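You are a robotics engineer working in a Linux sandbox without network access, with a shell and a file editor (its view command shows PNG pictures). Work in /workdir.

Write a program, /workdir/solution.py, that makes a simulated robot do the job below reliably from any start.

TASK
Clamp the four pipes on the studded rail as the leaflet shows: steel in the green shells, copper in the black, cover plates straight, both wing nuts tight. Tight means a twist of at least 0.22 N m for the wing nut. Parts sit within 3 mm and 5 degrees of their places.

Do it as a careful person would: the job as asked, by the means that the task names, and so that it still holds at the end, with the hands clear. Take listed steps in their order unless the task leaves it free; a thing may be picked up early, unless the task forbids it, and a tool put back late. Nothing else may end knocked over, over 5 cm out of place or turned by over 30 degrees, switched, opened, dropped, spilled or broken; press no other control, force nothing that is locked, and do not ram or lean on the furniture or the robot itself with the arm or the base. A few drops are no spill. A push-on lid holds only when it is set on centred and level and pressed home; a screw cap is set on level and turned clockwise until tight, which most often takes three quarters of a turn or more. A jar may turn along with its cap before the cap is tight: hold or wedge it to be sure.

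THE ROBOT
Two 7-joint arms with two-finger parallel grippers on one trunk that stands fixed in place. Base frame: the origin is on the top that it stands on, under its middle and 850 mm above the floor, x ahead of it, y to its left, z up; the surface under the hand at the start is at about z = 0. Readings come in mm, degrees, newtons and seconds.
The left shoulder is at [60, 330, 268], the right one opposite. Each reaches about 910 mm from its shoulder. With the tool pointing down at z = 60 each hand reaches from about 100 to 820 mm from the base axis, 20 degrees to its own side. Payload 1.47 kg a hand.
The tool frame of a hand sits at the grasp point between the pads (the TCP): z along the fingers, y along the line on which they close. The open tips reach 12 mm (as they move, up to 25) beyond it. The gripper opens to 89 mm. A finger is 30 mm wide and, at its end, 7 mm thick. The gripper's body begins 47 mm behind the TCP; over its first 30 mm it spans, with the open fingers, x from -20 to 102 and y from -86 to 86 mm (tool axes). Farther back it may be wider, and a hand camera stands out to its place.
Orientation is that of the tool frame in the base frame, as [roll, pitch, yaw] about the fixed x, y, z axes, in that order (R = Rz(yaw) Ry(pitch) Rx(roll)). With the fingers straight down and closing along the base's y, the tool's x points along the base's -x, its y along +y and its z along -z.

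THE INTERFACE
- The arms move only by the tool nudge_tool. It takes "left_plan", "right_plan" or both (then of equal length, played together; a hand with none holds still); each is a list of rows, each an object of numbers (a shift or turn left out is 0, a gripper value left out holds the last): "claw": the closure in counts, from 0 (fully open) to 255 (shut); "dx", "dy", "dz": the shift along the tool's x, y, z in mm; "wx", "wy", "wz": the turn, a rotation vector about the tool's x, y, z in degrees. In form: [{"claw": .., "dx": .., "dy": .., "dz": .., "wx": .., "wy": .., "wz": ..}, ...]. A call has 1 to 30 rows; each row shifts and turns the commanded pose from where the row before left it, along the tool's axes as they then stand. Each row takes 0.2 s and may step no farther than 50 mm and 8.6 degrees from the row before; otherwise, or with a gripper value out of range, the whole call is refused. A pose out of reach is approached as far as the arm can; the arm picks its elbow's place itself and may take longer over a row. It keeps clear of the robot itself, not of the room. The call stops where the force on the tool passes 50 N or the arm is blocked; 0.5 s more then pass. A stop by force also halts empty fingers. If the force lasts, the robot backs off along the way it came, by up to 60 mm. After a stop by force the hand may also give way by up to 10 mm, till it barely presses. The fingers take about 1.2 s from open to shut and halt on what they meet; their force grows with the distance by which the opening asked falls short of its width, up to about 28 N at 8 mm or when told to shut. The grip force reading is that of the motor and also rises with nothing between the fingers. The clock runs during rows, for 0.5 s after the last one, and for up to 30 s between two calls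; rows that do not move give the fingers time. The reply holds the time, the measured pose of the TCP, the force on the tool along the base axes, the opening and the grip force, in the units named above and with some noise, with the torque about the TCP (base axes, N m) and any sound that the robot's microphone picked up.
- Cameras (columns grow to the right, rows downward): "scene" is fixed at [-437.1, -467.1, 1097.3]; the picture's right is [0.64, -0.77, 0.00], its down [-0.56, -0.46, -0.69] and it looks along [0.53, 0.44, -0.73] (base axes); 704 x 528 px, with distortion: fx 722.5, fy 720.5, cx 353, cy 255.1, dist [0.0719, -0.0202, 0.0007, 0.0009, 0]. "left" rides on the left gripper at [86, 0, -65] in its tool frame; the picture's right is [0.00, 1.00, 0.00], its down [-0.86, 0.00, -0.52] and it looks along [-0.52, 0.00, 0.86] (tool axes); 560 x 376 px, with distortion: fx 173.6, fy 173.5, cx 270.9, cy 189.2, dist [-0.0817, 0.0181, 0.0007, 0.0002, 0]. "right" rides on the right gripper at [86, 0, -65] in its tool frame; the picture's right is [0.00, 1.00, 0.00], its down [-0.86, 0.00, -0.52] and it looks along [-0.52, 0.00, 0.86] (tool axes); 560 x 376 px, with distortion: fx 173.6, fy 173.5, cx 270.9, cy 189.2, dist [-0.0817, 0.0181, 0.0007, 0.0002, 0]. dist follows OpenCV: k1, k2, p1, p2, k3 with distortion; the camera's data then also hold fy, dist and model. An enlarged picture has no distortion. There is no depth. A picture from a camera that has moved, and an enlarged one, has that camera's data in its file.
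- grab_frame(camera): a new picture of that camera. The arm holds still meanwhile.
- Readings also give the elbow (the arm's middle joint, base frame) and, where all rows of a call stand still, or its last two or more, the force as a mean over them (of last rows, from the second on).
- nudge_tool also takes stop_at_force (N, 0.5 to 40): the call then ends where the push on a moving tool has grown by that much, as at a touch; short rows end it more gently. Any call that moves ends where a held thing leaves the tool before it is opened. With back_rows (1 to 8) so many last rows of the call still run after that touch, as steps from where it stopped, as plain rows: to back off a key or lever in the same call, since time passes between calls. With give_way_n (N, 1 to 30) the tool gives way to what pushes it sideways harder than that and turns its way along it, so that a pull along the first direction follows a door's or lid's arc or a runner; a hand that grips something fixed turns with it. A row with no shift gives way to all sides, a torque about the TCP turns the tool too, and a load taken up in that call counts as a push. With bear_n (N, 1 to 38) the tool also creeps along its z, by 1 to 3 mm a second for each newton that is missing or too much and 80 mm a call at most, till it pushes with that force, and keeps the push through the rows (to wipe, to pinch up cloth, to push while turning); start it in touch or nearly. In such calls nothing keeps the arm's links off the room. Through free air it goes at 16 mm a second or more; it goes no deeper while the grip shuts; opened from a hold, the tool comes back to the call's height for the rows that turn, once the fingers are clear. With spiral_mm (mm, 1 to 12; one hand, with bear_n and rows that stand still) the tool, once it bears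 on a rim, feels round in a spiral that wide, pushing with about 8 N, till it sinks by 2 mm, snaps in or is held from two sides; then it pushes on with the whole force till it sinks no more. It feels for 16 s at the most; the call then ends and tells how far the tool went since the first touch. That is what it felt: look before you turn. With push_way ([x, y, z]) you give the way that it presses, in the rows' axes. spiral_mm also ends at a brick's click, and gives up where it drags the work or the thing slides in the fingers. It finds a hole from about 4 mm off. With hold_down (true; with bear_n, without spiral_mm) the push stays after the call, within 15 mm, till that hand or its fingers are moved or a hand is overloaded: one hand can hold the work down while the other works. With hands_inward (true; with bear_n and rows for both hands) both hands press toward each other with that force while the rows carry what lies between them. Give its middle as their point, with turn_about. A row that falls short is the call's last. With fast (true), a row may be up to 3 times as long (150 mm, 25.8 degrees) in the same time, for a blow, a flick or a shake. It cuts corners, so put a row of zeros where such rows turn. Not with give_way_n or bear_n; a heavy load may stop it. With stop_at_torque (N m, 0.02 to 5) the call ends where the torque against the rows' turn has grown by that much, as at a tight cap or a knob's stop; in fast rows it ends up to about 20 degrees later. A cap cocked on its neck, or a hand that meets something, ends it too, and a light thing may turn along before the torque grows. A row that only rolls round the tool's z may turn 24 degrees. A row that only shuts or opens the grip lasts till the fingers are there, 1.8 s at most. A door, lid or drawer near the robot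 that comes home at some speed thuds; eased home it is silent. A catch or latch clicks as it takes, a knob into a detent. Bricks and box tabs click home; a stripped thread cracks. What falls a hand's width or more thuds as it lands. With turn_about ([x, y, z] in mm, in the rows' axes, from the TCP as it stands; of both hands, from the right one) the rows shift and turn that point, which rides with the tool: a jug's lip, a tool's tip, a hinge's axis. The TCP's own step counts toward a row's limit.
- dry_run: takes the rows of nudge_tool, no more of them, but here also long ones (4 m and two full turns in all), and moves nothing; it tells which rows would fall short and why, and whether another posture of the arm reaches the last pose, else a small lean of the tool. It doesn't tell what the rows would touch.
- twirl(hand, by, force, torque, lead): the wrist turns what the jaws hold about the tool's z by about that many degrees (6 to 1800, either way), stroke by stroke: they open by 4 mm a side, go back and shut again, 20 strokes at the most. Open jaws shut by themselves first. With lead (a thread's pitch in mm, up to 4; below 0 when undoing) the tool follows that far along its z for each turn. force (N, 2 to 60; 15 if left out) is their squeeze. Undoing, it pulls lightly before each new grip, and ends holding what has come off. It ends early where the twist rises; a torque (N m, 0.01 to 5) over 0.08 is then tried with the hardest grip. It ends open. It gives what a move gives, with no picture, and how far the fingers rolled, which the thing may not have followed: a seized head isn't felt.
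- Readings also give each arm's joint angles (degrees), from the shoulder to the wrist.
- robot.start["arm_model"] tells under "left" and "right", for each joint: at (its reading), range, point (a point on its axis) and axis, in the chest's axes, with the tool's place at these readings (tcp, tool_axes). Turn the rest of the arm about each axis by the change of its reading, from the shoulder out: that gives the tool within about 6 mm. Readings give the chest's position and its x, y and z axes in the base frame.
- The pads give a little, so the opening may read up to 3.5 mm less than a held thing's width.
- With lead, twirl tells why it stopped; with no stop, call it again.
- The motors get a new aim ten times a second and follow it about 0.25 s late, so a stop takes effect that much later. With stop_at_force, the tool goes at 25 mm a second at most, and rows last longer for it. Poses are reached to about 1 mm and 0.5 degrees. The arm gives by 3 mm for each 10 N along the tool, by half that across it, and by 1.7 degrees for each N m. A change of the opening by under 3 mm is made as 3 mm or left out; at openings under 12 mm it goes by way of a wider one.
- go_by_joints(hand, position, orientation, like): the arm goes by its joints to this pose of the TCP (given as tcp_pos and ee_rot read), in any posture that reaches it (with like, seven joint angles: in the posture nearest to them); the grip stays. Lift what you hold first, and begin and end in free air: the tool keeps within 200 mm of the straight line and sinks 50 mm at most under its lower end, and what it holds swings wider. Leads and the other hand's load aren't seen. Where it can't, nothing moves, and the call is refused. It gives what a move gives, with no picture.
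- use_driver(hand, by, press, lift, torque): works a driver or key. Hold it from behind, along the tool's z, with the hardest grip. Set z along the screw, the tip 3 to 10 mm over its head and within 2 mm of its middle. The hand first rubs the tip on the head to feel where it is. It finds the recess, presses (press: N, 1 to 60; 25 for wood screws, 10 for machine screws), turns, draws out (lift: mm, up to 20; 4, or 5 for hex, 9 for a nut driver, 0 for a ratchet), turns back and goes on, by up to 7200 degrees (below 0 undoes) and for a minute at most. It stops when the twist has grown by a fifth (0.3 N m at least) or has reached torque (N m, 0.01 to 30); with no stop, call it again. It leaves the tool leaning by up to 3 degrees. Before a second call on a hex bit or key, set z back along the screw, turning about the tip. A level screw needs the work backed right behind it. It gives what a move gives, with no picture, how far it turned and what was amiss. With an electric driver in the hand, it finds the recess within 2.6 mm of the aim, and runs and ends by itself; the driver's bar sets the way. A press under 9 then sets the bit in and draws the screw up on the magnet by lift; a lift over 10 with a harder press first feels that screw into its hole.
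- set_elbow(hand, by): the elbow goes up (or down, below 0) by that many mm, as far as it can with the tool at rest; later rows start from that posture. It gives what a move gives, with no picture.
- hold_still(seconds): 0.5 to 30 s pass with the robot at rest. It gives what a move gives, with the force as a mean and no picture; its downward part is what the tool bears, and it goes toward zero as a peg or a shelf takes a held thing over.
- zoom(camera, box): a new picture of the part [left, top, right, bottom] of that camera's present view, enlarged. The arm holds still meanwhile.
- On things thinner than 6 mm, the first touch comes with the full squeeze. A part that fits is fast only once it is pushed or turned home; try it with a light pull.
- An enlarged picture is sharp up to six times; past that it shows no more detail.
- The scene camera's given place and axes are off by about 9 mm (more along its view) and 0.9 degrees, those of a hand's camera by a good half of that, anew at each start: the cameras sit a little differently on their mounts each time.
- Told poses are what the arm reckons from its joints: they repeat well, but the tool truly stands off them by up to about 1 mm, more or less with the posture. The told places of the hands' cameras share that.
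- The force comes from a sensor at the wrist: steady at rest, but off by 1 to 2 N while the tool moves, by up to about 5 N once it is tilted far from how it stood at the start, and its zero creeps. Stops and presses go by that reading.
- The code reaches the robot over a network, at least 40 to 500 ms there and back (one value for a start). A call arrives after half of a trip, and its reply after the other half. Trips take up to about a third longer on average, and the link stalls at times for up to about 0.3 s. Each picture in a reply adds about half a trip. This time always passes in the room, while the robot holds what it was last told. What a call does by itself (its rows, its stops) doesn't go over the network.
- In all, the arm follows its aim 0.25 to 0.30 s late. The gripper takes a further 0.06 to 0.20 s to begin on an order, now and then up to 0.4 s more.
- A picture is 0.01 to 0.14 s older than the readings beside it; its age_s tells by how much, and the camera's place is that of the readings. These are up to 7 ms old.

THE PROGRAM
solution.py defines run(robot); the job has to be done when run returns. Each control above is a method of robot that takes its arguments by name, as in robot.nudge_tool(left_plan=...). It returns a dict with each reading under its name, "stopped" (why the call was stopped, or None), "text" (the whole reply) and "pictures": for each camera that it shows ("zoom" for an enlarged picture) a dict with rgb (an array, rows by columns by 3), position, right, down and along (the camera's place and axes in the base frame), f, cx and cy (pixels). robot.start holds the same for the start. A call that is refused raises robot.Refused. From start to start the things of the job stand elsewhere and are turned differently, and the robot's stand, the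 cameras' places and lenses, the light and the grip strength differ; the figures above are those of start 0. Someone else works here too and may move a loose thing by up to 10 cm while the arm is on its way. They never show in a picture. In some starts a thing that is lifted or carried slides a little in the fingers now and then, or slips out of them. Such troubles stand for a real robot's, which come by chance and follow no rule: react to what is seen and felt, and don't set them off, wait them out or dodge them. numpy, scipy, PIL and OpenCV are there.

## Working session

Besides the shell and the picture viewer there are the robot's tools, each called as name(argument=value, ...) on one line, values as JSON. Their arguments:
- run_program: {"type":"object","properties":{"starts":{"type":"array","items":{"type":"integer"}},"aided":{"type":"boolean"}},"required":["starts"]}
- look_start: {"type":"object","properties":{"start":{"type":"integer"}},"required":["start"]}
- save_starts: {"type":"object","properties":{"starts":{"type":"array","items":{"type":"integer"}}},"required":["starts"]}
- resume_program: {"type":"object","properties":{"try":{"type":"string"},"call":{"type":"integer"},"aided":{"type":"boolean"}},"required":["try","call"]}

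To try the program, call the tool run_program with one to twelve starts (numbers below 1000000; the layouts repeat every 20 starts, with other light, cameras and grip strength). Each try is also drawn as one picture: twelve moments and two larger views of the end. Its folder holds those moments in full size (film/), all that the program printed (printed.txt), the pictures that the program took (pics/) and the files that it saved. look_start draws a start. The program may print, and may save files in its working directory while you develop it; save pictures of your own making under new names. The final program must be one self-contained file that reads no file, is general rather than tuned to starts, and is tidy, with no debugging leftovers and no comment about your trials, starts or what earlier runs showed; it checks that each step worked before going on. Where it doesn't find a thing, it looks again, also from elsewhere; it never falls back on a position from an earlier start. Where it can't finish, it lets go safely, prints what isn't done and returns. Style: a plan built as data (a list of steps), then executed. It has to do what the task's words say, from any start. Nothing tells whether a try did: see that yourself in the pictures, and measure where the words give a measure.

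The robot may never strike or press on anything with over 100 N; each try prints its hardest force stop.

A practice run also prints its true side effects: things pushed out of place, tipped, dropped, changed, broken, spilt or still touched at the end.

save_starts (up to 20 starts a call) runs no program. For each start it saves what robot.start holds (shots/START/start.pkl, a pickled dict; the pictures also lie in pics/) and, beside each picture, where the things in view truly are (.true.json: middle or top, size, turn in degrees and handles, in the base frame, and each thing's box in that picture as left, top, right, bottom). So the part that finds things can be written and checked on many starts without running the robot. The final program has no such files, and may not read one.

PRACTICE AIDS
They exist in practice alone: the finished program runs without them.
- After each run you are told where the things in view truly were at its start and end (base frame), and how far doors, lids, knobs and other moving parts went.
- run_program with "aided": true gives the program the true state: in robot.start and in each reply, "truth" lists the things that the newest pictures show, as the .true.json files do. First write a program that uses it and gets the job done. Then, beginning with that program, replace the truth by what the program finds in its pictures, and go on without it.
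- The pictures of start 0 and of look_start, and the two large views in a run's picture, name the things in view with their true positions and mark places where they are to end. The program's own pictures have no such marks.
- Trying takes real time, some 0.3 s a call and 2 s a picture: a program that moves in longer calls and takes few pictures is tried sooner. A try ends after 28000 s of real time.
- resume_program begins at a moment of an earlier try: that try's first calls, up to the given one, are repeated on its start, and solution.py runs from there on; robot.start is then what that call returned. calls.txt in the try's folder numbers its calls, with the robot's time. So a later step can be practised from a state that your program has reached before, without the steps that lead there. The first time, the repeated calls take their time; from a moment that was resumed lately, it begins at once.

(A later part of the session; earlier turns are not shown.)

```bash
cd /workdir && cat src/e2_fit.py src/e3_find.py
```

```text
# ---------------------------------------------------------------- fitting shapes to pictures

class Outline:
    """The edges of a shape that show in a view, when it has a pose (local) in the camera's frame."""

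    def __init__(self, view, shape, local, solids=(), every=1):
        rays = unit(inverse(local)[:3, 3] - shape.points)
        first, second = (rays * shape.first).sum(1), (rays * shape.second).sum(1)
        chosen = np.flatnonzero((first * second < 0) | (shape.sharp & (first > 0) & (second > 0)))[::every]
        points, rays, ways = shape.points[chosen], rays[chosen], shape.ways[chosen]
        bulge, outward = unit(shape.first[chosen] + shape.second[chosen]), np.cross(ways, rays)
        weights = np.linalg.norm(outward, axis=1) * shape.spacing * every
        outward = unit(outward) * np.where((outward * bulge).sum(1) < 0, -1, 1)[:, None]
        march = rays[:, None] * np.geomspace(0.7, 2 * shape.half.max(), 14)[:, None]
        rim = (first * second < 0)[chosen] & ~shape.holds((points + 0.8 * outward)[:, None] - march).any(1)
        seen = apply(local, points)
        pixels = view.pixels(seen)
        along, out = (view.pixels(apply(local, points + 0.2 * way)) - pixels for way in (ways, outward))
        normals = unit(along[:, ::-1] * (1, -1))
        normals *= np.where((normals * out).sum(1) < 0, -1, 1)[:, None]
        keep = ~shape.holds((points + 0.5 * bulge)[:, None] + march).any(1)
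        self.length = weights[keep].sum()
        if solids:
            keep &= view.shows(pixels) & ~hidden_by(solids, view.camera[:3, 3], apply(view.camera, seen))
        self.view, self.points, self.pixels, self.normals = view, points[keep], pixels[keep], normals[keep]
        self.rim, self.weights, self.scales = rim[keep], weights[keep], view.focal / np.maximum(seen[keep, 2], 1)
        self.bins = np.round(np.arctan2(*self.normals.T[::-1]) * BINS / np.pi).astype(int) % BINS

    def contrast(self, colour, pixels, steps):
        """The likeness to a colour a step inside and a step outside the edge."""
        likeness = self.view.likeness(colour)
        return sample(likeness, pixels - steps), sample(likeness, pixels + steps)

    def matches(self, colour, reach):
        """For each point, the pixel within reach that is likeliest its edge, and how much that counts."""
        span = np.maximum(reach * self.scales, 2.0)
        steps = span[:, None] * np.linspace(-1, 1, int(np.clip(4 * span.max(), 9, 61)) | 1)
        line = self.pixels[:, None] + steps[..., None] * self.normals[:, None]
        across, along = self.normals[:, None], self.normals[:, None, ::-1] * (1, -1)
        slope = sum(sample(self.view.tone, line + 0.7 * across + k * along) - sample(self.view.tone, line - 0.7 * across + k * along)
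                    for k in (-1.5, 0, 1.5))
        strength = np.linalg.norm(slope, axis=2) / 4.2
        merit = np.sqrt(np.minimum(strength, 0.15)) * np.exp(-0.7 * (steps / span[:, None]) ** 2)
        if colour:
            inner, outer = self.contrast(colour, line, across * np.maximum(0.8 * self.scales, 2)[:, None, None])
            merit *= np.where(self.rim[:, None], 0.4 + 0.3 * inner + np.maximum(inner - outer, 0), 1)
        peaks = (strength[:, 1:-1] > strength[:, :-2]) & (strength[:, 1:-1] >= strength[:, 2:])
        rows, best = np.arange(len(steps)), np.argmax(merit[:, 1:-1] * peaks, 1) + 1
        before, peak, after = (strength[rows, best + k] for k in (-1, 0, 1))
        fine = np.clip(0.5 * (before - after) / np.minimum(before - 2 * peak + after, -1e-9), -0.5, 0.5)
        offsets = steps[rows, best] + fine * (steps[:, 1] - steps[:, 0])
        weights = self.weights * peaks.any(1) * np.clip((peak - 0.008) / 0.04, 0, 1)
        return self.pixels + offsets[:, None] * self.normals, weights

    def evidence(self, colour):
        """How many mm of edge speak for the shape being there, less those that speak against it."""
        if not len(self.points):
            return 0.0
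        steps = np.maximum(0.6 * self.scales, 1.0)[:, None, None] * np.linspace(-1, 1, 5)[:, None]
        line = np.clip(np.round(self.pixels[:, None] + steps * self.normals[:, None]), 0, self.view.size - 1).astype(int)
        merit = self.view.edges()[self.bins[:, None], line[..., 1], line[..., 0]].max(1) - 0.35
        if colour:
            inner, outer = self.contrast(colour, self.pixels, self.normals * np.maximum(1.2 * self.scales, 2)[:, None])
            merit += self.rim * (inner - 0.4 * outer - 0.6)
        return float(merit @ self.weights)


def adjust(sights, spread, reaches):
    """The parameters with which the shapes fit their views best.

    A sight is (view, shape, colour, solids, place); place turns the parameters into the shape's
    pose in the camera's frame. The spread tells how far from zero each parameter is likely to be.
    """
    spread = np.array(spread, float)
    values = np.zeros(len(spread))
    for reach in reaches:
        slopes, misfits, weights = [], [], []
        for view, shape, colour, solids, place in sights:
            outline = Outline(view, shape, place(values), solids, every=1 + (reach > 2))
            if not len(outline.points):
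                continue
            targets, weight = outline.matches(colour, reach)
            trials = np.array([place(values + step) for step in np.vstack([0 * values, 0.01 * np.diag(spread)])])
            across = ((view.pixels(apply(trials, outline.points)) - targets) * outline.normals).sum(2) / outline.scales
            slopes.append((across[1:] - across[0]).T / 0.01)
            misfits.append(across[0])
            weights.append(weight)
        if not slopes:
            break
        slopes, misfits, weights = np.vstack(slopes), np.concatenate(misfits), np.concatenate(weights)
        step, tolerance = np.zeros(len(spread)), max(reach / 3.5, 0.25)
        for _ in range(6):
            trust = weights / (1 + ((misfits + slopes @ step) / tolerance) ** 2) / tolerance ** 2 / 10
            step = -np.linalg.solve((slopes.T * trust) @ slopes + np.eye(len(spread)), (slopes.T * trust) @ misfits + values / spread)
        values = values + step * spread
    return values


def nudged(pose, six, axes=np.eye(4)):
    """A pose shifted along, and turned about its own middle round, the given axes."""
    frame = axes.copy()
    frame[:3, 3] = pose[:3, 3]
    return frame @ twist(six) @ inverse(frame) @ pose


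def refine(views, shape, colour, pose, spread, reaches, solids=(), axes=np.eye(4)):
    """The pose near the given one that fits the views best."""
    sights = [(view, shape, colour, [*solids, *view.fingers()], lambda six, back=inverse(view.camera): back @ nudged(pose, six, axes))
              for view in views]
    return nudged(pose, adjust(sights, spread, reaches), axes)


def judge(views, shape, colour, pose, solids=()):
    """The evidence for a pose, for each mm of edge that ought to show, and in all."""
    outlines = [Outline(view, shape, inverse(view.camera) @ pose, [*solids, *view.fingers()]) for view in views]
    evidence = sum(outline.evidence(colour) for outline in outlines)
    return evidence / (sum(max(outline.weights.sum(), 0.5 * outline.length) for outline in outlines) + 1), evidence


class Scanner:
    """A coarse map of a view, for sliding outlines over it."""

    def __init__(self, view, colour, scale, cell):
        self.view, self.shrink, self.cell = view, min(1.0, 1 / (scale * cell)), max(cell, 1 / scale)
        wide = np.ones((int(1.2 * cell * scale) * 2 + 1,) * 2, np.uint8)
        maps = [blur(cv2.dilate(edges, wide), 0.7 * cell * scale) - 0.4 for edges in view.edges()]
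        maps += [view.likeness(colour) - 0.7, 0.1 - 0.4 * view.likeness(colour)] if colour else [0 * maps[0]] * 2
        self.maps = np.array([cv2.resize(layer, None, fx=self.shrink, fy=self.shrink, interpolation=cv2.INTER_AREA) for layer in maps])
        self.windows = {}

    def slide(self, outline, radius):
        """The best merit of an outline within a radius (mm) of where it is, and the shift in pixels that has it."""
        reach = int(radius / self.cell) + 1
        if reach not in self.windows:
            padded = np.pad(self.maps, [(0, 0)] + [(2 * reach + 1,) * 2] * 2, constant_values=-0.03)
            self.windows[reach] = np.lib.stride_tricks.sliding_window_view(padded, (2 * reach + 1,) * 2, (1, 2))
        windows, rim = self.windows[reach], outline.rim
        steps = outline.normals[rim] * 1.8 * self.cell * outline.scales[rim, None]
        pixels = np.vstack([outline.pixels, outline.pixels[rim] - steps, outline.pixels[rim] + steps])
        layers = np.r_[outline.bins, np.repeat([BINS, BINS + 1], rim.sum())]
        weights = np.r_[outline.weights, outline.weights[rim], outline.weights[rim]].astype(np.float32)
        cells = np.clip(np.round((pixels + 0.5) * self.shrink - 0.5).astype(int) + reach + 1, 0, np.array(windows.shape[2:0:-1]) - 1)
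        merits = np.tensordot(weights, windows[layers, cells[:, 1], cells[:, 0]], 1)
        row, column = np.unravel_index(np.argmax(merits), merits.shape)
        return float(merits[row, column]), np.array([column - reach, row - reach]) / self.shrink

    def place(self, shape, pose, radius, every=3):
        """The best merit of a shape when it is slid level from a pose, and the pose that has it."""
        view = self.view
        merit, pixels = self.slide(Outline(view, shape, inverse(view.camera) @ pose, every=every), radius)
        return merit, shift(*view.point(view.where(pose[:3, 3]) + pixels, pose[2, 3]) - pose[:3, 3]) @ pose


# ---------------------------------------------------------------- finding parts

@dataclass(eq=False)
class Fit:
    quality: float
    evidence: float
    pose: np.ndarray


def laid(kind, pose, height):
    """A pose raised or lowered until the part's lowest point is at a height."""
    return shift(z=height - apply(pose, kind.shape.corners)[:, 2].min()) @ pose


def seated(cell, kind, pose, eye, flat=False):
    """A pose slid along the line of sight until the part touches what is under it; if flat, what is under its middle."""
    way = (pose[:3, 3] - eye) / (eye[2] - pose[2, 3])
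    steps = np.arange(-30, 40, 0.2)[:, None, None] * way
    points = apply(pose, kind.shape.points[::3]) + steps
    touching = (points[..., 2] <= cell.ground(pose[:3, 3] + steps if flat else points) + 0.1).any(1)
    return shift(*steps[np.argmax(touching), 0]) @ pose


def lying_poses(cell, kind, point, margin):
    """The poses in which a part may lie at a point: flat on something, or leaning over the board's edge."""
    bases = [(np.eye(4), float(cell.ground(point)))]
    local = apply(inverse(cell.board @ BOARD[0]), point)[:2]
    for axis, beyond in enumerate(np.abs(local) - BOARD[1][:2]):
        if -margin < beyond < kind.shape.half[0]:
            edge = np.cross(UP, cell.board[:3, axis] * np.sign(local[axis]))
            bases += [(twist([0, 0, 0, *edge * tilt]), 0.0) for tilt in (14, 28)]
    for rest, (tilt, height) in itertools.product(kind.rests, bases):
        for yaw in np.arange(0, 180 if abs(rest[2, 2]) > 0.99 else 360, kind.yaw_step):
            yield laid(kind, shift(*point) @ tilt @ turn(z=yaw) @ rest, height)


def fit_part(views, kind, pose, solids, spread, reaches, axes=np.eye(4)):
    """The fit near a pose; the spread is along and round the given axes."""
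    pose = refine(views, kind.shape, kind.colour, pose, spread, reaches, solids, axes)
    return Fit(*judge(views, kind.shape, kind.colour, pose, solids), pose)


def fit_pipe(view, kind, pose, solids, along, aside):
    """The fit of a pipe that may lie so far along and aside from a pose, by the coloured caps on its ends."""
    tint, eye = view.tone @ np.float32(kind.cap_tint), view.camera[:3, 3]
    ring = np.array([(x, *point) for x in (-109, 109) for point in arc(0, 0, kind.shape.half[1], count=73)])
    points, normals = apply(pose, ring), unit(ring * (0, 1, 1)) @ pose[:3, :3].T
    facing = (unit(eye - points) * normals).sum(1) > 0.25
    seen = facing & view.shows(view.where(points), 6) & ~hidden_by([*solids, *view.fingers()], eye, points)
    if seen.sum() < 10:
        return Fit(0.0, 0.0, pose)
    for fineness in (1, 0.25):
        steps = [np.linspace(-reach, reach, count) * fineness for reach, count in ((along, 25), (aside, 13), (aside / 2, 7))]
        moves = np.array(list(itertools.product(*steps)))
        trials = np.array([pose @ twist([x, y, 0, 0, 0, yaw]) for x, y, yaw in moves])
        inner, cap, outer = (sample(tint, view.where(apply(trials, ring[seen] * (1 + x / 109, 1, 1)))) for x in (-2.5, 0, 2.5))
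        merits = (cap - 0.6 * inner - 0.4 * outer).sum(1)
        pose = trials[np.argmax(merits * (1 - moves ** 2 @ (0, 0.003, 0.015)))]
    return Fit(merits.max() / max(seen.sum(), 0.5 * facing.sum()), merits.max(), pose)


def pipe_at_rest(cell, kind, pose, eye, without):
    """A pipe's pose slid along the line of sight, and tipped, until it rests on what is under it."""
    along, heights, slopes = np.arange(-110.0, 111, 4), np.arange(80.0), np.linspace(-0.25, 0.25, 101)
    radius, yaw = kind.shape.half[1], np.degrees(np.arctan2(pose[1, 0], pose[0, 0]))
    line = apply(shift(*pose[:2, 3]) @ turn(z=yaw), np.outer(along, (1, 0, 0)))
    others = [solid for part in cell.parts if part is not without and part.pose[2, 3] < SEAT for solid in part.solids()]
    blocked = distance_to_boxes(line[:, None] + np.outer(heights, UP), others + moved(cell.board, RACK_LIPS)) < radius - 2
    floor = np.maximum(cell.ground(line) + radius, (blocked * (heights + 2.5)).max(1))
    middles = (floor - np.outer(slopes, along)).max(1)
    way = (eye - pose[:3, 3]) / (eye[2] - pose[2, 3])
    return shift(*pose[:3, 3] + way * (middles.min() - pose[2, 3])) @ turn(z=yaw) @ turn(y=-np.degrees(slopes[np.argmin(middles)]))


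def likely_pipes(cell, view, kind, least):
    """Poses at which a view shows a long bar, lightest along its middle, that is not a known pipe; the clearest first."""
    known = [part for part in cell.parts if part.kind.is_pipe and part.pose[2, 3] < SEAT]
    steps, flank, middle = np.arange(-340, 341, 2), round(kind.shape.half[1] / 3), view.point(view.size / 2, 30)
    grid = middle + np.dstack([*np.meshgrid(steps, steps), np.zeros((len(steps),) * 2)])
    pixels, found = view.where(grid), []
    shown = view.shows(pixels)
    shown[shown] = ~hidden_by(cell.screens(*known) + view.robot, view.camera[:3, 3], grid[shown])
    layers = np.dstack([sample(view.tone.mean(2), pixels), sample(view.likeness(kind.colour), pixels) * shown])
    for yaw in range(0, 180, 3):
        turned = cv2.warpAffine(layers, cv2.getRotationMatrix2D((len(steps) // 2,) * 2, yaw, 1), shown.shape)
        turned = cv2.blur(turned, (5, 1))
        flanks = np.array([np.roll(turned, side * flank, 0) for side in (1, -1)])
        signs = np.clip((turned[..., 0] - flanks[..., 0].max(0)) / 0.1, -1, 1) * np.minimum(2 * flanks[..., 1].min(0), 1)
        merits = cv2.blur(signs, (111, 1), borderType=cv2.BORDER_CONSTANT)
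        found += [(line.max(), shift(*middle) @ turn(z=yaw) @ shift(steps[np.argmax(line)], y))
                  for y, line in zip(steps, merits) if line.max() > least]
    taken = [part.pose for part in known if part.kind is kind]
    for _, pose in sorted(found, key=lambda entry: -entry[0]):
        if all(np.abs(apply(inverse(other) @ pose, [(-50, 0, 0), (50, 0, 0)])[:, 1]).max() > 16 for other in taken):
            taken.append(pose)
            yield pose


def identify_pipe(cell, view, kind, radius, guess, solids, without):
    """The fit of a lying pipe within a radius of a guess, or without one, wherever the view shows a new one."""
    fit = Fit(0.0, 0.0, next(likely_pipes(cell, view, kind, 0.5), None) if guess is None else guess)
    for along, aside in ((np.clip(radius, 10, 20), 8), (6, 4)) if fit.pose is not None else ():
        fit = fit_pipe(view, kind, pipe_at_rest(cell, kind, fit.pose, view.camera[:3, 3], without), solids, along, aside)
    return fit


def polish(cell, views, kind, pose, solids):
    """The best fit of a lying part near a pose; it lies flat unless a tilt fits clearly better."""
    eye, depth = views[0].camera[:3, 3], 0.01 if len(views) < 2 else 2
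    free = fit_part(views, kind, seated(cell, kind, pose, eye), solids, [4, 4, depth, 7, 7, 7], [4, 3, 2, 1.5])
    free = fit_part(views, kind, seated(cell, kind, free.pose, eye), solids, [3, 3, depth, 5, 5, 5], [2, 1.2, 0.8])
    ups = [(rest @ twin)[2, :3] for rest in kind.rests for twin in kind.twins]
    up = min(ups, key=lambda up: angle(up, free.pose[2, :3]))
    if (tilt := angle(up, free.pose[2, :3])) > 16:
        return free
    level = seated(cell, kind, free.pose @ aligning(up, free.pose[2, :3]), eye, flat=True)
    flat = fit_part(views, kind, level, solids, [3, 3, 0.01, 0.01, 0.01, 4], [2.5, 1.5, 1, 0.8])
    return flat if flat.quality > free.quality - 0.07 * (tilt < 7) else free


def level_wings(cell, pose):
    """A nut's pose with its wings as level as the ground lets them be: it rolls at the least touch."""
    ups = [(rest @ twin)[2, :3] for rest in NUT.rests for twin in NUT.twins if rest[2, 0] == 0]
    level = pose @ aligning(min(ups, key=lambda up: angle(up, pose[2, :3])), pose[2, :3])
    height = cell.ground(pose[:3, 3] + [(*edge, 0) for edge in arc(0, 0, 4)]).max()
    for roll in sorted(range(-36, 37, 3), key=abs):
        trial = laid(NUT, level @ turn(z=roll), height)
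        points = apply(trial, NUT.shape.points)
        if (points[:, 2] > cell.ground(points) - 0.5).all():
            return trial
    return pose


def on_top(cell, views, kind, pose, solids, without):
    """For a part that would be partly inside others at a pose, the fit that has it lying on them; else None."""
    others = [part for part in cell.parts if part is not without and part.pose[2, 3] < SEAT]
    ways = np.arange(40)[:, None] * unit(views[0].camera[:3, 3] - pose[:3, 3])
    points = apply(pose, kind.shape.filling) + ways[:, None]
    clear = distance_to_boxes(points, [solid for part in others for solid in part.solids()]).min(1) > -1.5
    if clear[0] or any(np.linalg.norm(pose[:3, 3] + ways - part.pose[:3, 3], axis=1).min() < 12 for part in others):
        return None
    pose = shift(*ways[np.argmax(clear)]) @ pose
    pose = fit_part(views, kind, pose, solids, [4, 4, 4, 7, 7, 7], [4, 3, 2, 1.5]).pose
    return fit_part(views, kind, pose, solids, [3, 3, 3, 5, 5, 5], [2, 1.2, 0.8])


def identify(cell, views, kind, point, radius, guess=None, without=None):
    """The best fit of a part within a radius of a point, in any way that it may lie."""
    solids = in_the_way(views, cell.screens(without) + moved(cell.board, [LEAFLET_RIM]), point, radius + kind.shape.half[0])
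    if kind.is_pipe:
        return identify_pipe(cell, views[-1], kind, radius, guess, solids, without)
    expected = [] if guess is None else [polish(cell, views, kind, guess, solids)]
    scanners = [Scanner(view, kind.colour, view.scale(point), kind.grain) for view in views]
    trials = [scanners[0].place(kind.shape, pose, radius) for pose in lying_poses(cell, kind, point, radius)]
    trials.sort(key=lambda trial: -trial[0])
    for scanner in scanners[1:]:
        eye = views[0].camera[:3, 3]
        trials = [(merit + scanner.place(kind.shape, seated(cell, kind, pose, eye), 4)[0], pose) for merit, pose in trials[:40]]
        trials.sort(key=lambda trial: -trial[0])
    fits = expected + [polish(cell, views, kind, pose, solids) for _, pose in trials[:kind.trials]]
    raised = [top for fit in fits if (top := on_top(cell, views, kind, fit.pose, solids, without)) and top.quality > 1.5 * kind.least]
    fit = max(fits + raised, key=lambda fit: fit.evidence)
    return Fit(fit.quality, fit.evidence, level_wings(cell, fit.pose)) if kind is NUT and fit not in raised else fit


def signs_of(view, kind, size):
    """For each pixel, how much it looks like a piece of a part of this kind and size."""
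    span = size * view.scale(view.point(view.size / 2, 20))
    edges = np.sort([blur(layer, 0.35 * span) for layer in view.edges()], 0)
    if kind is NUT:
        return blur(cv2.dilate(view.likeness(kind.colour), np.ones((9, 9))), 0.2 * span) * edges[:4].mean(0) / 0.25
    return view.likeness(kind.colour) * np.minimum(edges[-3] / 0.04, 1)


def likely_points(cell, view, kind):
    """Points at which a view may show a part that is not yet known, the likeliest first."""
    if kind.is_pipe:
        wide = snap(view.hand, view.point(view.size / 2, 30), 300)
        yield from (pose[:3, 3] for pose in likely_pipes(cell, wide, kind, 0.35))
        return
    step, size = 3, min(kind.shape.half[0], 40)
    xs, ys = np.meshgrid(np.arange(-300, 320, step), np.arange(-620, 560, step), indexing='ij')
    grid = apply(cell.board, np.c_[xs.ravel(), ys.ravel(), np.full(xs.size, 20)])
    pixels = view.where(grid).reshape(*xs.shape, 2)
    signs = sample(signs_of(view, kind, size), pixels) * view.shows(pixels)
    while True:
        lit = np.flatnonzero(signs > 0.02)
        hiding = [(pose, half + 5) for pose, half in cell.screens() + view.robot]
        signs.flat[lit[hidden_by(hiding, view.camera[:3, 3], grid[lit])]] = 0
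        heap = blur(signs, 0.45 * size / step)
        if heap.max() < 0.12:
            return
        point = grid[np.argmax(heap)]
        signs[np.linalg.norm(grid - point, axis=1).reshape(xs.shape) < size] = 0
        yield point


def examine(cell, hand, kind, point, radius, guess=None):
    """Looks closely round a point, and adds the part that shows there, if there is a new one."""
    size = kind.shape.half[0]
    fit = identify(cell, [snap(hand, point, size + radius)], kind, point, radius, guess)
    if guess is None and not kind.is_pipe and 0.5 < fit.quality / kind.least < 1.8:      # perhaps only a piece of the part was met
        fit = identify(cell, [snap(hand, fit.pose[:3, 3], 2 * size + 6)], kind, fit.pose[:3, 3], size + 6, fit.pose)
    if fit.quality > kind.least and distance_to_boxes(fit.pose[None, :3, 3], cell.screens())[0] > min(kind.shape.half.min() - 2, 6):
        cell.parts.append(Part(kind, fit.pose))
        return True
    return False


def discover(cell, view, kind):
    """Adds the parts that a view shows, at their places on the board or elsewhere."""
    for home in apply(cell.board, np.reshape(kind.homes, (-1, 3))):
        if view.shows(view.where(home), 30) and distance_to_boxes(home[None], cell.screens())[0] > 3:
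            examine(cell, view.hand, kind, home, 8, shift(*home - cell.board[:3, 3]) @ cell.board)
    failures, points = 0, likely_points(cell, view, kind)
    while failures < 3 and cell.count(kind) < kind.count and (point := next(points, None)) is not None:
        failures += not examine(cell, view.hand, kind, point, 0.5 * kind.shape.half[0] + 6)


def survey(cell, kinds, near=None):
    """Looks over the bench, from one side and then from another, until all parts of these kinds are known."""
    spots = list(apply(cell.board, SPOTS))
    if near is not None:
        spots = [near, near] + sorted(spots, key=lambda spot: np.linalg.norm(spot - near))
    for spot in spots * 2:
        missing, key = [kind for kind in kinds if cell.count(kind) < kind.count], tuple(np.round(spot / 20))
        if not missing:
            break
        if hand := go_to_see(cell, spot, 310, (14, 4, 26), unlike=cell.eyes.get(key)):
            view = snap(hand, spot, 190)
            cell.eyes[key] = view.camera[:3, 3]
            for kind in missing:
                discover(cell, view, kind)
```

```bash
cd /workdir && cat src/e4_setup.py src/f_choose.py
```

```text
# ---------------------------------------------------------------- finding the board and the rail

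CLEAR_HEIGHT = 400.0        # at this height the fingers are above all that stands on the bench


def fit_camera(views, camera):
    """The camera's place on the tool, near a guess, from which the fingers would show as they do."""
    shapes = [finger_shape(view.gap) for view in views]
    for spread, reaches in (([6, 6, 8, 0.01, 0.01, 0.01], [9, 6, 4, 2.5, 1.5, 1]), ([3, 3, 3, 0.6, 0.6, 0.6], [1.5, 1, 0.7, 0.7])):
        sights = [(view, shape, 'black', [], lambda six: inverse(camera @ twist(six))) for view, shape in zip(views, shapes)]
        camera = camera @ twist(adjust(sights, spread, reaches))
    outlines = [Outline(view, shape, inverse(camera)) for view, shape in zip(views, shapes)]
    evidence = sum(outline.evidence('black') for outline in outlines)
    return Fit(evidence / (sum(outline.weights.sum() for outline in outlines) + 1), evidence, camera)


def calibrate(hand):
    """Finds how a hand's camera sits on its mount; where the fingers show poorly, against another background."""
    guesses = [CAMERA] + [CAMERA @ shift(x, y, z) for x, y in arc(0, 0, 8, count=7) for z in (-7, 7)]
    fits = []
    for yaw in (None, 180, 0):
        if yaw is not None:
            hand.travel([shift(320, hand.chain.points[0, 1] / 2, CLEAR_HEIGHT) @ turn(z=yaw) @ DOWN])
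        views = []
        for gap in (30, WIDE_OPEN):
            hand.open(gap)
            corners = itertools.product((16, -16), (hand.gap / 2 + 10, -hand.gap / 2 - 10), (finger_reach(hand.gap), -12))
            views.append(snap(hand, apply(hand.pose, list(corners)), 14))
        fits += [fit_camera(views, guess) for guess in guesses]
        best = max(fits, key=lambda fit: fit.quality)
        if best.quality > 0.45:
            break
    if best.quality < 0.2:
        raise Trouble(f'the {hand.side} camera does not show its fingers')
    hand.camera = best.pose


def match_board(view):
    """The board's pose at which its outline best parts grey from wood, and how many mm of it do."""
    step, low, high = 4, np.array([-300, -1000]), np.array([900, 1100])
    xs, ys = np.meshgrid(*map(np.arange, low, high, (step, step)), indexing='ij')
    pixels = view.where(np.dstack([xs, ys, np.full(xs.shape, BOARD_TOP / 2)]))
    wood = (sample(view.likeness('wood'), pixels) - 0.5) * view.shows(pixels)
    across, along = np.meshgrid(*[np.arange(-150, 151) * step] * 2, indexing='ij')
    matches = []
    for yaw in np.arange(-24, 25, 1.5):
        local = apply(inverse(turn(z=yaw) @ BOARD[0]), np.dstack([across, along, 0 * along]))
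        beyond = (np.abs(local[..., :2]) - BOARD[1][:2]).max(-1)
        merits = cv2.filter2D(wood, -1, np.sign(beyond) * (np.abs(beyond) < 16), borderType=cv2.BORDER_CONSTANT)
        best = np.argmax(merits)
        matches.append((merits.flat[best] * step * step / 16, shift(xs.flat[best], ys.flat[best]) @ turn(z=yaw)))
    return max(matches, key=lambda match: match[0])


def find_board(cell):
    hand = cell.hands[0]
    for y in (0, -150, 150):
        hand.travel([shift(310, y, CLEAR_HEIGHT) @ turn(z=180) @ DOWN])
        view = snap(hand, (250, y, 0), 700)
        length, board = match_board(view)
        if length > 600:
            cell.board = cell.rail = board
            spread = [5, 5, 0.01, 0.01, 0.01, 1.25]
            cell.board = cell.rail = refine([view], BOARD_SHAPE, 'steel', board, spread, [10, 6, 4, 3], cell.screens())
            return
    raise Trouble('the board was not found')


def fit_rail(cell, views, rail, spread, reaches):
    """The fit of the rail and the shells on it, near a pose."""
    placed = [part for part in cell.parts if part.placed]
    pieces = [(RAIL, None, shift(z=SEAT), None)] + [(part.kind.shape, part.kind.colour, inverse(cell.rail) @ part.pose, part)
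                                                    for part in placed if part.kind in (GREEN, BLACK)]
    others = {piece[3]: [solid for part in cell.parts if part is not piece[3] and part.pose[2, 3] > SEAT for solid in part.solids()]
              for piece in pieces}
    sights = [(view, shape, colour, moved(rail @ inverse(cell.rail), others[part]) + view.fingers(),
               lambda six, seen=inverse(view.camera) @ rail, place=place: seen @ twist(six) @ place)
              for view in views for shape, colour, place, part in pieces]
    six = adjust(sights, spread, reaches)
    outlines = [(Outline(view, shape, place(six), solids), colour) for view, shape, colour, solids, place in sights]
    evidence = sum(outline.evidence(colour) for outline, colour in outlines)
    return Fit(evidence / (sum(outline.weights.sum() for outline, _ in outlines) + 50), evidence, rail @ twist(six))


def view_rail(cell, hand, height, margin):
    """Views of the rail from above each stud, from two sides that are as far apart as the arm allows."""
    views, corners = [], apply(cell.rail, [(x, y, SEAT) for x in (-50, 50) for y in (-100, 100)])
    for y, yaws in ((-STUD_Y, (180, 0, 90, -90)), (STUD_Y, (0, 180, -90, 90))):
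        tools = [cell.rail @ shift(0, y, height) @ turn(z=yaw) @ DOWN for yaw in yaws]
        for tool in itertools.islice((tool for tool in tools if hand.postures([tool], hand.body(), margin=15)), 2):
            with contextlib.suppress(Trouble):
                hand.travel([tool])
                views.append(snap(hand, corners, margin))
    return views


def straighten_camera(hand, views, rail):
    """Turns a hand's camera about the finger tips until its views agree on where the bare rail is."""
    def camera(values):
        return shift(z=22) @ turn(*values[6:]) @ shift(z=-22) @ hand.camera

    sights = [(view, RAIL, None, view.fingers(),
               lambda values, tool=view.tool: inverse(tool @ camera(values)) @ rail @ twist(values[:6]) @ shift(z=SEAT)) for view in views]
    hand.camera = camera(adjust(sights, [2, 2, 0.1, 0.01, 0.01, 1, 0.7, 0.7, 0.7], [4, 3, 2, 1.5, 1, 0.7]))


def measure_rail(cell, hand):
    """The rail's pose as one arm finds it."""
    hand.open(WIDE_OPEN)
    for radius, yaws, height in ((25, 6, 255), (120, 40, 330)):
        if len(views := view_rail(cell, hand, height, radius)) < 2:
            continue
        top = cell.rail @ shift(z=SEAT)
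        scanner = Scanner(views[0], None, views[0].scale(top[:3, 3]), 1.2)
        _, top = max((scanner.place(RAIL, top @ turn(z=yaw), radius) for yaw in np.arange(-yaws, yaws + 1, 1.5)), key=lambda trial: trial[0])
        fit = max((fit_rail(cell, views, guess, [3, 3, 2, 0.01, 0.01, 1.5], [4, 3, 2, 1.5, 1, 1, 0.7])
                   for guess in (top @ shift(z=-SEAT), cell.rail)), key=lambda fit: fit.evidence)
        if fit.quality > 0.1:
            if not any(part.placed for part in cell.parts):
                straighten_camera(hand, views, shift(z=-fit.pose[2, 3]) @ fit.pose)
                fit = fit_rail(cell, views, fit.pose, [2, 2, 2, 0.01, 0.01, 1], [3, 2, 1.5, 1, 0.7])
            return shift(z=-fit.pose[2, 3]) @ fit.pose
    raise Trouble('the rail was not found')


def find_rail(cell, hand):
    """Measures the rail anew, and takes what is on it along."""
    rail = inverse(hand.bias) @ measure_rail(cell, hand)
    for part in cell.parts:
        if part.pose[2, 3] > SEAT:
            part.pose = rail @ inverse(cell.rail) @ part.pose
    cell.rail = rail


def get_ready(cell):
    """Finds the board, the rail and the parts."""
    for hand in cell.hands:
        hand.retreat(shift(z=max(CLEAR_HEIGHT - hand.aim[2, 3], 0)) @ hand.aim)
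    for hand in cell.hands:
        calibrate(hand)
    find_board(cell)
    right, left = cell.hands
    find_rail(cell, right)
    distance, degrees = apart(cell.board, cell.rail)
    if distance < 25 and degrees < 4:       # the rail stands on its mark then, and shows best where the board is
        cell.board = cell.rail
    with contextlib.suppress(Trouble):
        left.bias = measure_rail(cell, left) @ inverse(cell.rail)
    survey(cell, [PLATE, GREEN, BLACK, NUT])
    survey(cell, [COPPER, STEEL], apply(cell.board, STEEL.homes[1]))


# ---------------------------------------------------------------- choosing a grip

EASY_REACH = (380, -150)        # round here an arm can come at a part from any side


@dataclass
class Carry:
    """One way to take a part and put it somewhere."""
    hand: Hand
    grip: Grip
    opening: float
    goal: np.ndarray
    final: bool
    taking: np.ndarray      # the arm's postures at both ends
    setting: np.ndarray


def finger_room(solids, tools, gaps, backs=(0,)):
    """How far the gripper stays from the solids at each tool pose, at these openings and distances back."""
    return room_for(solids, tools, np.vstack([gripper_balls(gap) - (0, 0, back, 0) for gap in gaps for back in backs]))


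def room_for(solids, tools, balls):
    centres = apply(tools, balls[:, :3])
    middle = centres.mean((0, 1))
    reach = np.linalg.norm(centres - middle, axis=2).max() + 50
    near = [solid for solid in solids if distance_to_boxes(middle[None], [solid])[0] < reach]
    return (distance_to_boxes(centres, near) - balls[:, 3]).min(1)


def openings(width):
    return min(width + 16, WIDE_OPEN), min(width + 8, WIDE_OPEN)


def failures(part, grip):
    """How often a grip like this one has failed on the part."""
    return sum(other.width == grip.width and apart(other.pose, grip.pose)[1] < 20 for other in part.shunned)


def usable_grips(cell, part):
    """The grips that leave room round the fingers where the part lies, as (cost, grip, opening)."""
    solids, found = cell.solids(part), []
    grips = [grip for grip in part.kind.grips if (part.pose @ grip.pose)[2, 2] < -0.45 and failures(part, grip) < 2
             and (grip.up is None or angle(grip.up, part.pose[2, :3]) < 10)]
    for width in {grip.width for grip in grips}:
        group = [grip for grip in grips if grip.width == width]
        tools = part.pose @ np.array([grip.pose for grip in group])
        shut = finger_room(solids, tools, [width])
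        group, tools, shut = [grip for grip, room in zip(group, shut) if room > 0.5], tools[shut > 0.5], shut[shut > 0.5]
        for extra, opening in enumerate(openings(width) if group else ()):
            rooms = np.minimum(shut, finger_room(solids, tools, [opening], (0, 10, 20)))
            found += [(grip.cost + 0.3 * extra + 1.5 / (room + 0.5) + 1 + tool[2, 2] + 1.5 * failures(part, grip), grip, opening)
                      for grip, tool, room in zip(group, tools, rooms) if room > 0.5]
    return sorted(found, key=lambda entry: entry[0])


def way_in(tool):
    """The poses through which the tool takes a part."""
    return [tool @ shift(z=-HOVER), tool @ shift(z=-HOVER / 2), tool, shift(z=LIFT) @ tool]


def headroom(kind, pose):
    """The height above a pose from which a part is let down, or to which it is lifted."""
    return max(STUD_TIP + 12 - (pose[2, 3] - kind.shape.half[2]), LIFT) if pose[2, 3] > SEAT else LIFT


def way_down(kind, goal, grip_pose):
    """The poses through which the tool sets a part down and leaves it; on its stud a nut is also turned."""
    tool, drop = goal @ grip_pose, headroom(kind, goal)
    turning = [tool @ turn(z=yaw) for yaw in (45, 90, 135, 185)] if kind is NUT and goal[2, 3] > SEAT else []
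    return [shift(z=drop) @ tool, shift(z=drop / 2) @ tool, shift(z=1.5 + kind.overreach) @ tool, tool @ shift(z=-30), *turning]


def easiest_pair(taking, setting):
    """The effort of a carry and its postures at both ends; a short way counts most, since the load may slip on it."""
    pairs = [(a + b + np.linalg.norm((first - last) * JOINT_WEIGHTS), first, last) for a, first in taking for b, last in setting]
    return min(pairs, key=lambda pair: pair[0])


def choose_carry(cell, part, usable, goals, final):
    """The best of the usable grips that also serves at one of the goals, or None."""
    solids, goals = cell.solids(part), np.array(goals)
    best, least, tried, trials = None, np.inf, set(), 0
    for cost, grip, opening in usable:
        if cost > least or trials > 60:
            break
        tools = goals @ grip.pose
        lean = 1 + tools[:, 2, 2]
        rooms = np.zeros(len(goals))
        steep = lean < (0.15 if final else 0.6)
        if steep.any():
            raised = shift(z=0.8 + part.kind.overreach) @ tools[steep]
            rooms[steep] = finger_room(solids, raised, [grip.width, openings(grip.width)[1]])
        costs = cost + 1.5 / (np.maximum(rooms, 0) + 1) + (15 if final else 1) * lean
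        for hand in cell.hands:
            heading = hand.side, *np.round(grip.pose[:3, 1:3].ravel(), 1)
            choices = [i for i in np.argsort(costs) if rooms[i] > 0.5 and costs[i] < least and (heading, i) not in tried]
            if not choices or heading in tried:
                continue
            trials += 1
            taking = hand.postures(way_in(part.pose @ grip.pose), gripper_balls(opening))
            if not taking:
                tried.add(heading)
            for i in choices[:8] if taking else ():
                tried.add((heading, i))
                setting = hand.postures(way_down(part.kind, goals[i], grip.pose), gripper_balls(grip.width), without=part)
                if not setting:
                    continue
                effort, first, last = easiest_pair(taking, setting)
                total = costs[i] + max(effort - 290, 0) / 200 + 0.3 * (hand.side == 'left')
                if total < least:
                    best, least = Carry(hand, grip, opening, goals[i], final, first, last), total
    return best


def room_round(cell, part, points):
    """How much room the gripper would have round a part at each of these points, which lie on one level."""
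    others = [(pose, half) for pose, half in cell.solids(part) if pose[2, 3] + half[2] > points[0, 2] + 1]
    return np.minimum(distance_to_boxes(points + 6 * UP, others), distance_to_boxes(points + 70 * UP, others) - 40)


def handiness(cell, part, points):
    return np.minimum(room_round(cell, part, points), 75) - 0.12 * np.linalg.norm(points[:, :2] - EASY_REACH, axis=1)


def free_spots(cell, part, count=3):
    """Places on the board with room all round, where a part can be put down to be taken anew."""
    grid = apply(cell.board, list(itertools.product(range(-60, 250, 15), range(-385, 385, 15), [BOARD_TOP])))
    merit = np.where(room_round(cell, part, grid) > part.kind.shape.half[0] + 8, handiness(cell, part, grid), -np.inf)
    spots = []
    while len(spots) < count and np.isfinite(merit.max()):
        spots.append(grid[np.argmax(merit)])
        merit[np.linalg.norm(grid - spots[-1], axis=1) < 70] = -np.inf
    return spots


def overturn(pose, goals):
    """By how much a part has to be tipped to stand as at one of its goals."""
    return min(angle(pose[2, :3], goal[2, :3]) for goal in goals)


def plan_carry(cell, part, goals):
    """A carry to one of the goals, or else to a free spot where the part lies better."""
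    kind = part.kind
    usable = usable_grips(cell, part)
    if carry := choose_carry(cell, part, [entry for entry in usable if entry[1].final], goals, True):
        return carry
    rests = [rest @ twin for rest in kind.rests for twin in kind.twins[:2] if abs(rest[2, 0]) < 0.01]
    upright, on_side, flipped = ([rest for rest in rests if abs(overturn(rest, goals) - tipped) < 1] for tipped in (0, 90, 180))
    rocking = [turn(x=tilt) @ upright[0] for tilt in (26, -26)]       # it falls upright from these
    stages = [(upright[:1], usable), (rocking, usable), (on_side, usable), (flipped[:1], usable)]
    if kind is NUT and overturn(part.pose, goals) > 45:
        stages = [(rocking, [entry for entry in usable if entry[1].up is not None and entry[1].cost < 1]), (on_side, usable)]
    spots = free_spots(cell, part)
    for rests, grips in stages:
        stops = [laid(kind, shift(*spot) @ turn(z=yaw) @ rest, BOARD_TOP) for spot in spots for rest in rests for yaw in range(0, 360, 45)]
        if stops and (carry := choose_carry(cell, part, grips, stops, False)):
            return carry
    return None


# ---------------------------------------------------------------- raking a part out of a tight place

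@dataclass
class Poker:
    """What a part is pushed with: the shut fingers, or a pipe that a hand has taken."""
    hands: list
    balls: np.ndarray
    end: np.ndarray         # its end in the tool's frame, with z pointing away from the hand
    half: np.ndarray        # half the sizes of that end
    hover: float
    pipe: Part = None
    fetch: Carry = None


@dataclass
class Rake:
    """One way to push a part over the bench."""
    poker: Poker
    hand: Hand
    start: np.ndarray       # the tool's pose behind the part
    way: np.ndarray
    posture: np.ndarray = None

    def pose(self, share=0.0, back=0.0):
        """The tool's pose after a share of the way, drawn back by a distance."""
        return shift(*share * self.way) @ self.start @ shift(*-back * self.poker.end[:3, 2])

    def poses(self):
        hover = self.poker.hover
        return [self.pose(*stage) for stage in ((0, hover), (0, hover / 2), (0, 0), (0.33, 0), (0.67, 0), (1, 0), (1, hover / 2))]


def pokers(cell, part):
    """The fingers first, and then pipes for the places that are too narrow for them."""
    yield Poker(cell.hands, gripper_balls(0), shift(z=finger_reach(0)), np.array([16, 6.7]), HOVER)
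    pipes = [other for other in cell.parts if other is not part and other.kind.is_pipe and other.pose[2, 3] < SEAT]
    for pipe, side in itertools.product(sorted(pipes, key=lambda pipe: (pipe.kind is STEEL, pipe.pose[1, 3]))[:1], (1, -1)):
        usable = [entry for entry in usable_grips(cell, pipe) if side * inverse(entry[1].pose)[0, 3] > 25]
        if fetch := choose_carry(cell, pipe, usable, [pipe.pose], False):
            held, outward = inverse(fetch.grip.pose), -np.sign(fetch.grip.pose[0, 3])
            balls = np.vstack([gripper_balls(fetch.grip.width), np.c_[apply(held, pipe.kind.balls[:, :3]), pipe.kind.balls[:, 3]]])
            end = held @ shift(outward * pipe.kind.shape.half[0]) @ turn(y=90 * outward)
            yield Poker([fetch.hand], balls, end, pipe.kind.shape.half[1:], 2 * HOVER, pipe, fetch)


def slides_freely(part, way, solids, leeway):
    """Whether a shift takes a part no nearer to the solids than it is, or keeps clear of them."""
    outline = apply(part.pose, part.kind.shape.points[::7])
    distances = distance_to_boxes(outline + np.linspace(0, way, 15)[:, None], solids)
    return distances.min() > min(distances[0].min(), 3) - leeway


def handy_ways(cell, part):
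    """The shifts that slide a part to a handier place, the best first."""
    start = np.r_[part.pose[:2, 3], cell.ground(part.pose[:3, 3])]
    ways = np.array([(*way, 0) for length in (30, 60, 120) for way in arc(0, 0, length)]) @ cell.board[:3, :3].T
    gains = handiness(cell, part, start + ways) - handiness(cell, part, start[None]) - 0.05 * np.linalg.norm(ways, axis=1)
    others = [(pose, half) for pose, half in cell.solids(part) if pose[2, 3] + half[2] > start[2] + 1]
    for gain, way in sorted(zip(gains, ways), key=lambda pair: -pair[0]):
        stays_level = (cell.ground(start + way + [(*edge, 0) for edge in arc(0, 0, 15)]) <= start[2]).all()
        if gain > 0 and stays_level and slides_freely(part, way, others, 0.5):
            yield way


def could_be_taken(cell, part, way):
    """Whether a part could be taken after a shift."""
    pose, part.pose = part.pose, shift(*way) @ part.pose
    carry = choose_carry(cell, part, usable_grips(cell, part), [part.pose], False)
    part.pose = pose
    return carry is not None


def lengthwise_ways(cell, pipe):
    """The shifts along its axis that bring a pipe's middle out from between its neighbours, the shortest first."""
    for length, side in itertools.product(range(30, 151, 15), (1, -1)):
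        axis = side * unit(pipe.pose[:3, 0] * (1, 1, 0))
        if slides_freely(pipe, length * axis, cell.screens(pipe), 5) and could_be_taken(cell, pipe, (length - 12) * axis):
            yield length * axis


def free_ways(cell, part):
    """The shifts that are worth trying on a part; a pipe on the rack goes only lengthwise."""
    ways = list(itertools.islice(lengthwise_ways(cell, part), 6)) if part.kind.is_pipe else []
    if not part.kind.is_pipe or cell.ground(apply(part.pose, part.kind.shape.points)).max() <= BOARD_TOP:
        ways += itertools.islice(handy_ways(cell, part), 30)
    return [way for way in ways if sum(angle(way, other) < 35 for other in part.barred) < 2]


def poses_behind(cell, part, poker, way, stances):
    """For each stance (yaw, two leans, and a place by the part), the tool's pose with the poker's end let down
    until it all but touches the part or the bench, the room that a push from there has, and its merit."""
    shape, ahead = part.kind.shape, unit(way)
    aside, points = np.cross(UP, ahead), apply(part.pose, np.vstack([shape.points[::3], shape.filling]))
    ends = np.tile(shift(*part.pose[:3, 3]), (len(stances), 1, 1))
    ends[:, :3, :3] = (Rotation.from_rotvec(stances[:, :1] * UP, degrees=True).as_matrix() @ DOWN[:3, :3]
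                       @ Rotation.from_rotvec(stances[:, 1:4] * (1, 1, 0), degrees=True).as_matrix())
    ends[:, :3, 3] += stances[:, 3:] @ (-ahead, aside)
    local = (points - ends[:, None, :3, 3]) @ ends[:, :3, :3]
    under = (np.abs(local[..., :2]) < poker.half + 1.5).all(2)
    floor = part.pose[2, 3] + 2 if part.kind.is_pipe else cell.ground(part.pose[:3, 3])      # a pipe is met above the rack's lips
    height = part.pose[2, 3] - floor - np.abs(ends[:, 2, :2]) @ poker.half
    depths = np.minimum(np.where(under, local[..., 2], 99).min(1) - 1.5, (2 - height) / ends[:, 2, 2])
    ends[:, :3, 3] += depths[:, None] * ends[:, :3, 2]
    local -= 8 * (ahead @ ends[:, :3, :3])[:, None]
    bites = np.minimum((poker.half - np.abs(local[..., :2])).min(2), depths[:, None] - local[..., 2])
    off_centre = np.abs((bites > 0) @ ((points - part.pose[:3, 3]) @ aside)) / ((bites > 0).sum(1) + 1e-6)
    rake, solids = Rake(poker, None, ends @ inverse(poker.end), way), cell.solids(part)
    shaft = poker.balls[apply(inverse(poker.end), poker.balls[:, :3])[:, 2] < -12]
    rooms = np.min([bites.max(1) - 1.5, *[room_for(part.solids(), rake.pose(back=back), shaft) for back in (0, 15, 35)],
                    *[room_for(solids, pose, poker.balls) for pose in [rake.pose(back=15), *rake.poses()]]], 0)
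    flatness = np.abs(ends[:, :3, 1] @ ahead)
    return rake.start, rooms, 3 * np.minimum(rooms, 6 if part.kind.is_pipe else 1.9) + bites.max(1) / 2 + flatness - 2 * ends[:, 2, 2] - off_centre / 4


def best_poses_behind(cell, part, poker, way):
    """The poses from which a push has room, the best first, found by trying stances at random and improving the best."""
    size = part.kind.shape.half[0]
    width = min(np.abs(part.kind.shape.corners @ part.pose[:3, :3].T @ np.cross(UP, unit(way))).max() + 16, size)
    stances, found = cell.random.uniform((-180, -55, -55, -size, -width), (180, 55, 55, size + 30, width), (800, 5)), []
    for need in (-25, -12, -6, -3, -1.5, 1):
        tools, rooms, merits = poses_behind(cell, part, poker, way, stances)
        found += zip(merits[rooms > 1], tools[rooms > 1])
        if rooms.max() < need:
            break
        stances = np.repeat(stances[np.argsort(-merits)[:30]], 10, 0)
        stances += cell.random.normal(0, (6, 4, 4, 2, 3), stances.shape)
    chosen = []
    for _, tool in sorted(found, key=lambda entry: -entry[0]):
        if len(chosen) < 10 and all(apart(tool, other)[1] > 15 for other in chosen):
            chosen.append(tool)
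    return chosen


def plan_rake(cell, part):
    """A push that leaves a part where it is easier to take, or None."""
    ways = free_ways(cell, part)
    for poker in pokers(cell, part):
        for way in ways:
            for tool, hand in itertools.product(best_poses_behind(cell, part, poker, way), poker.hands):
                rake = Rake(poker, hand, tool, way)
                if postures := hand.postures(rake.poses(), poker.balls, without=part):
                    rake.posture = postures[0][1]
                    return rake
    return None
```

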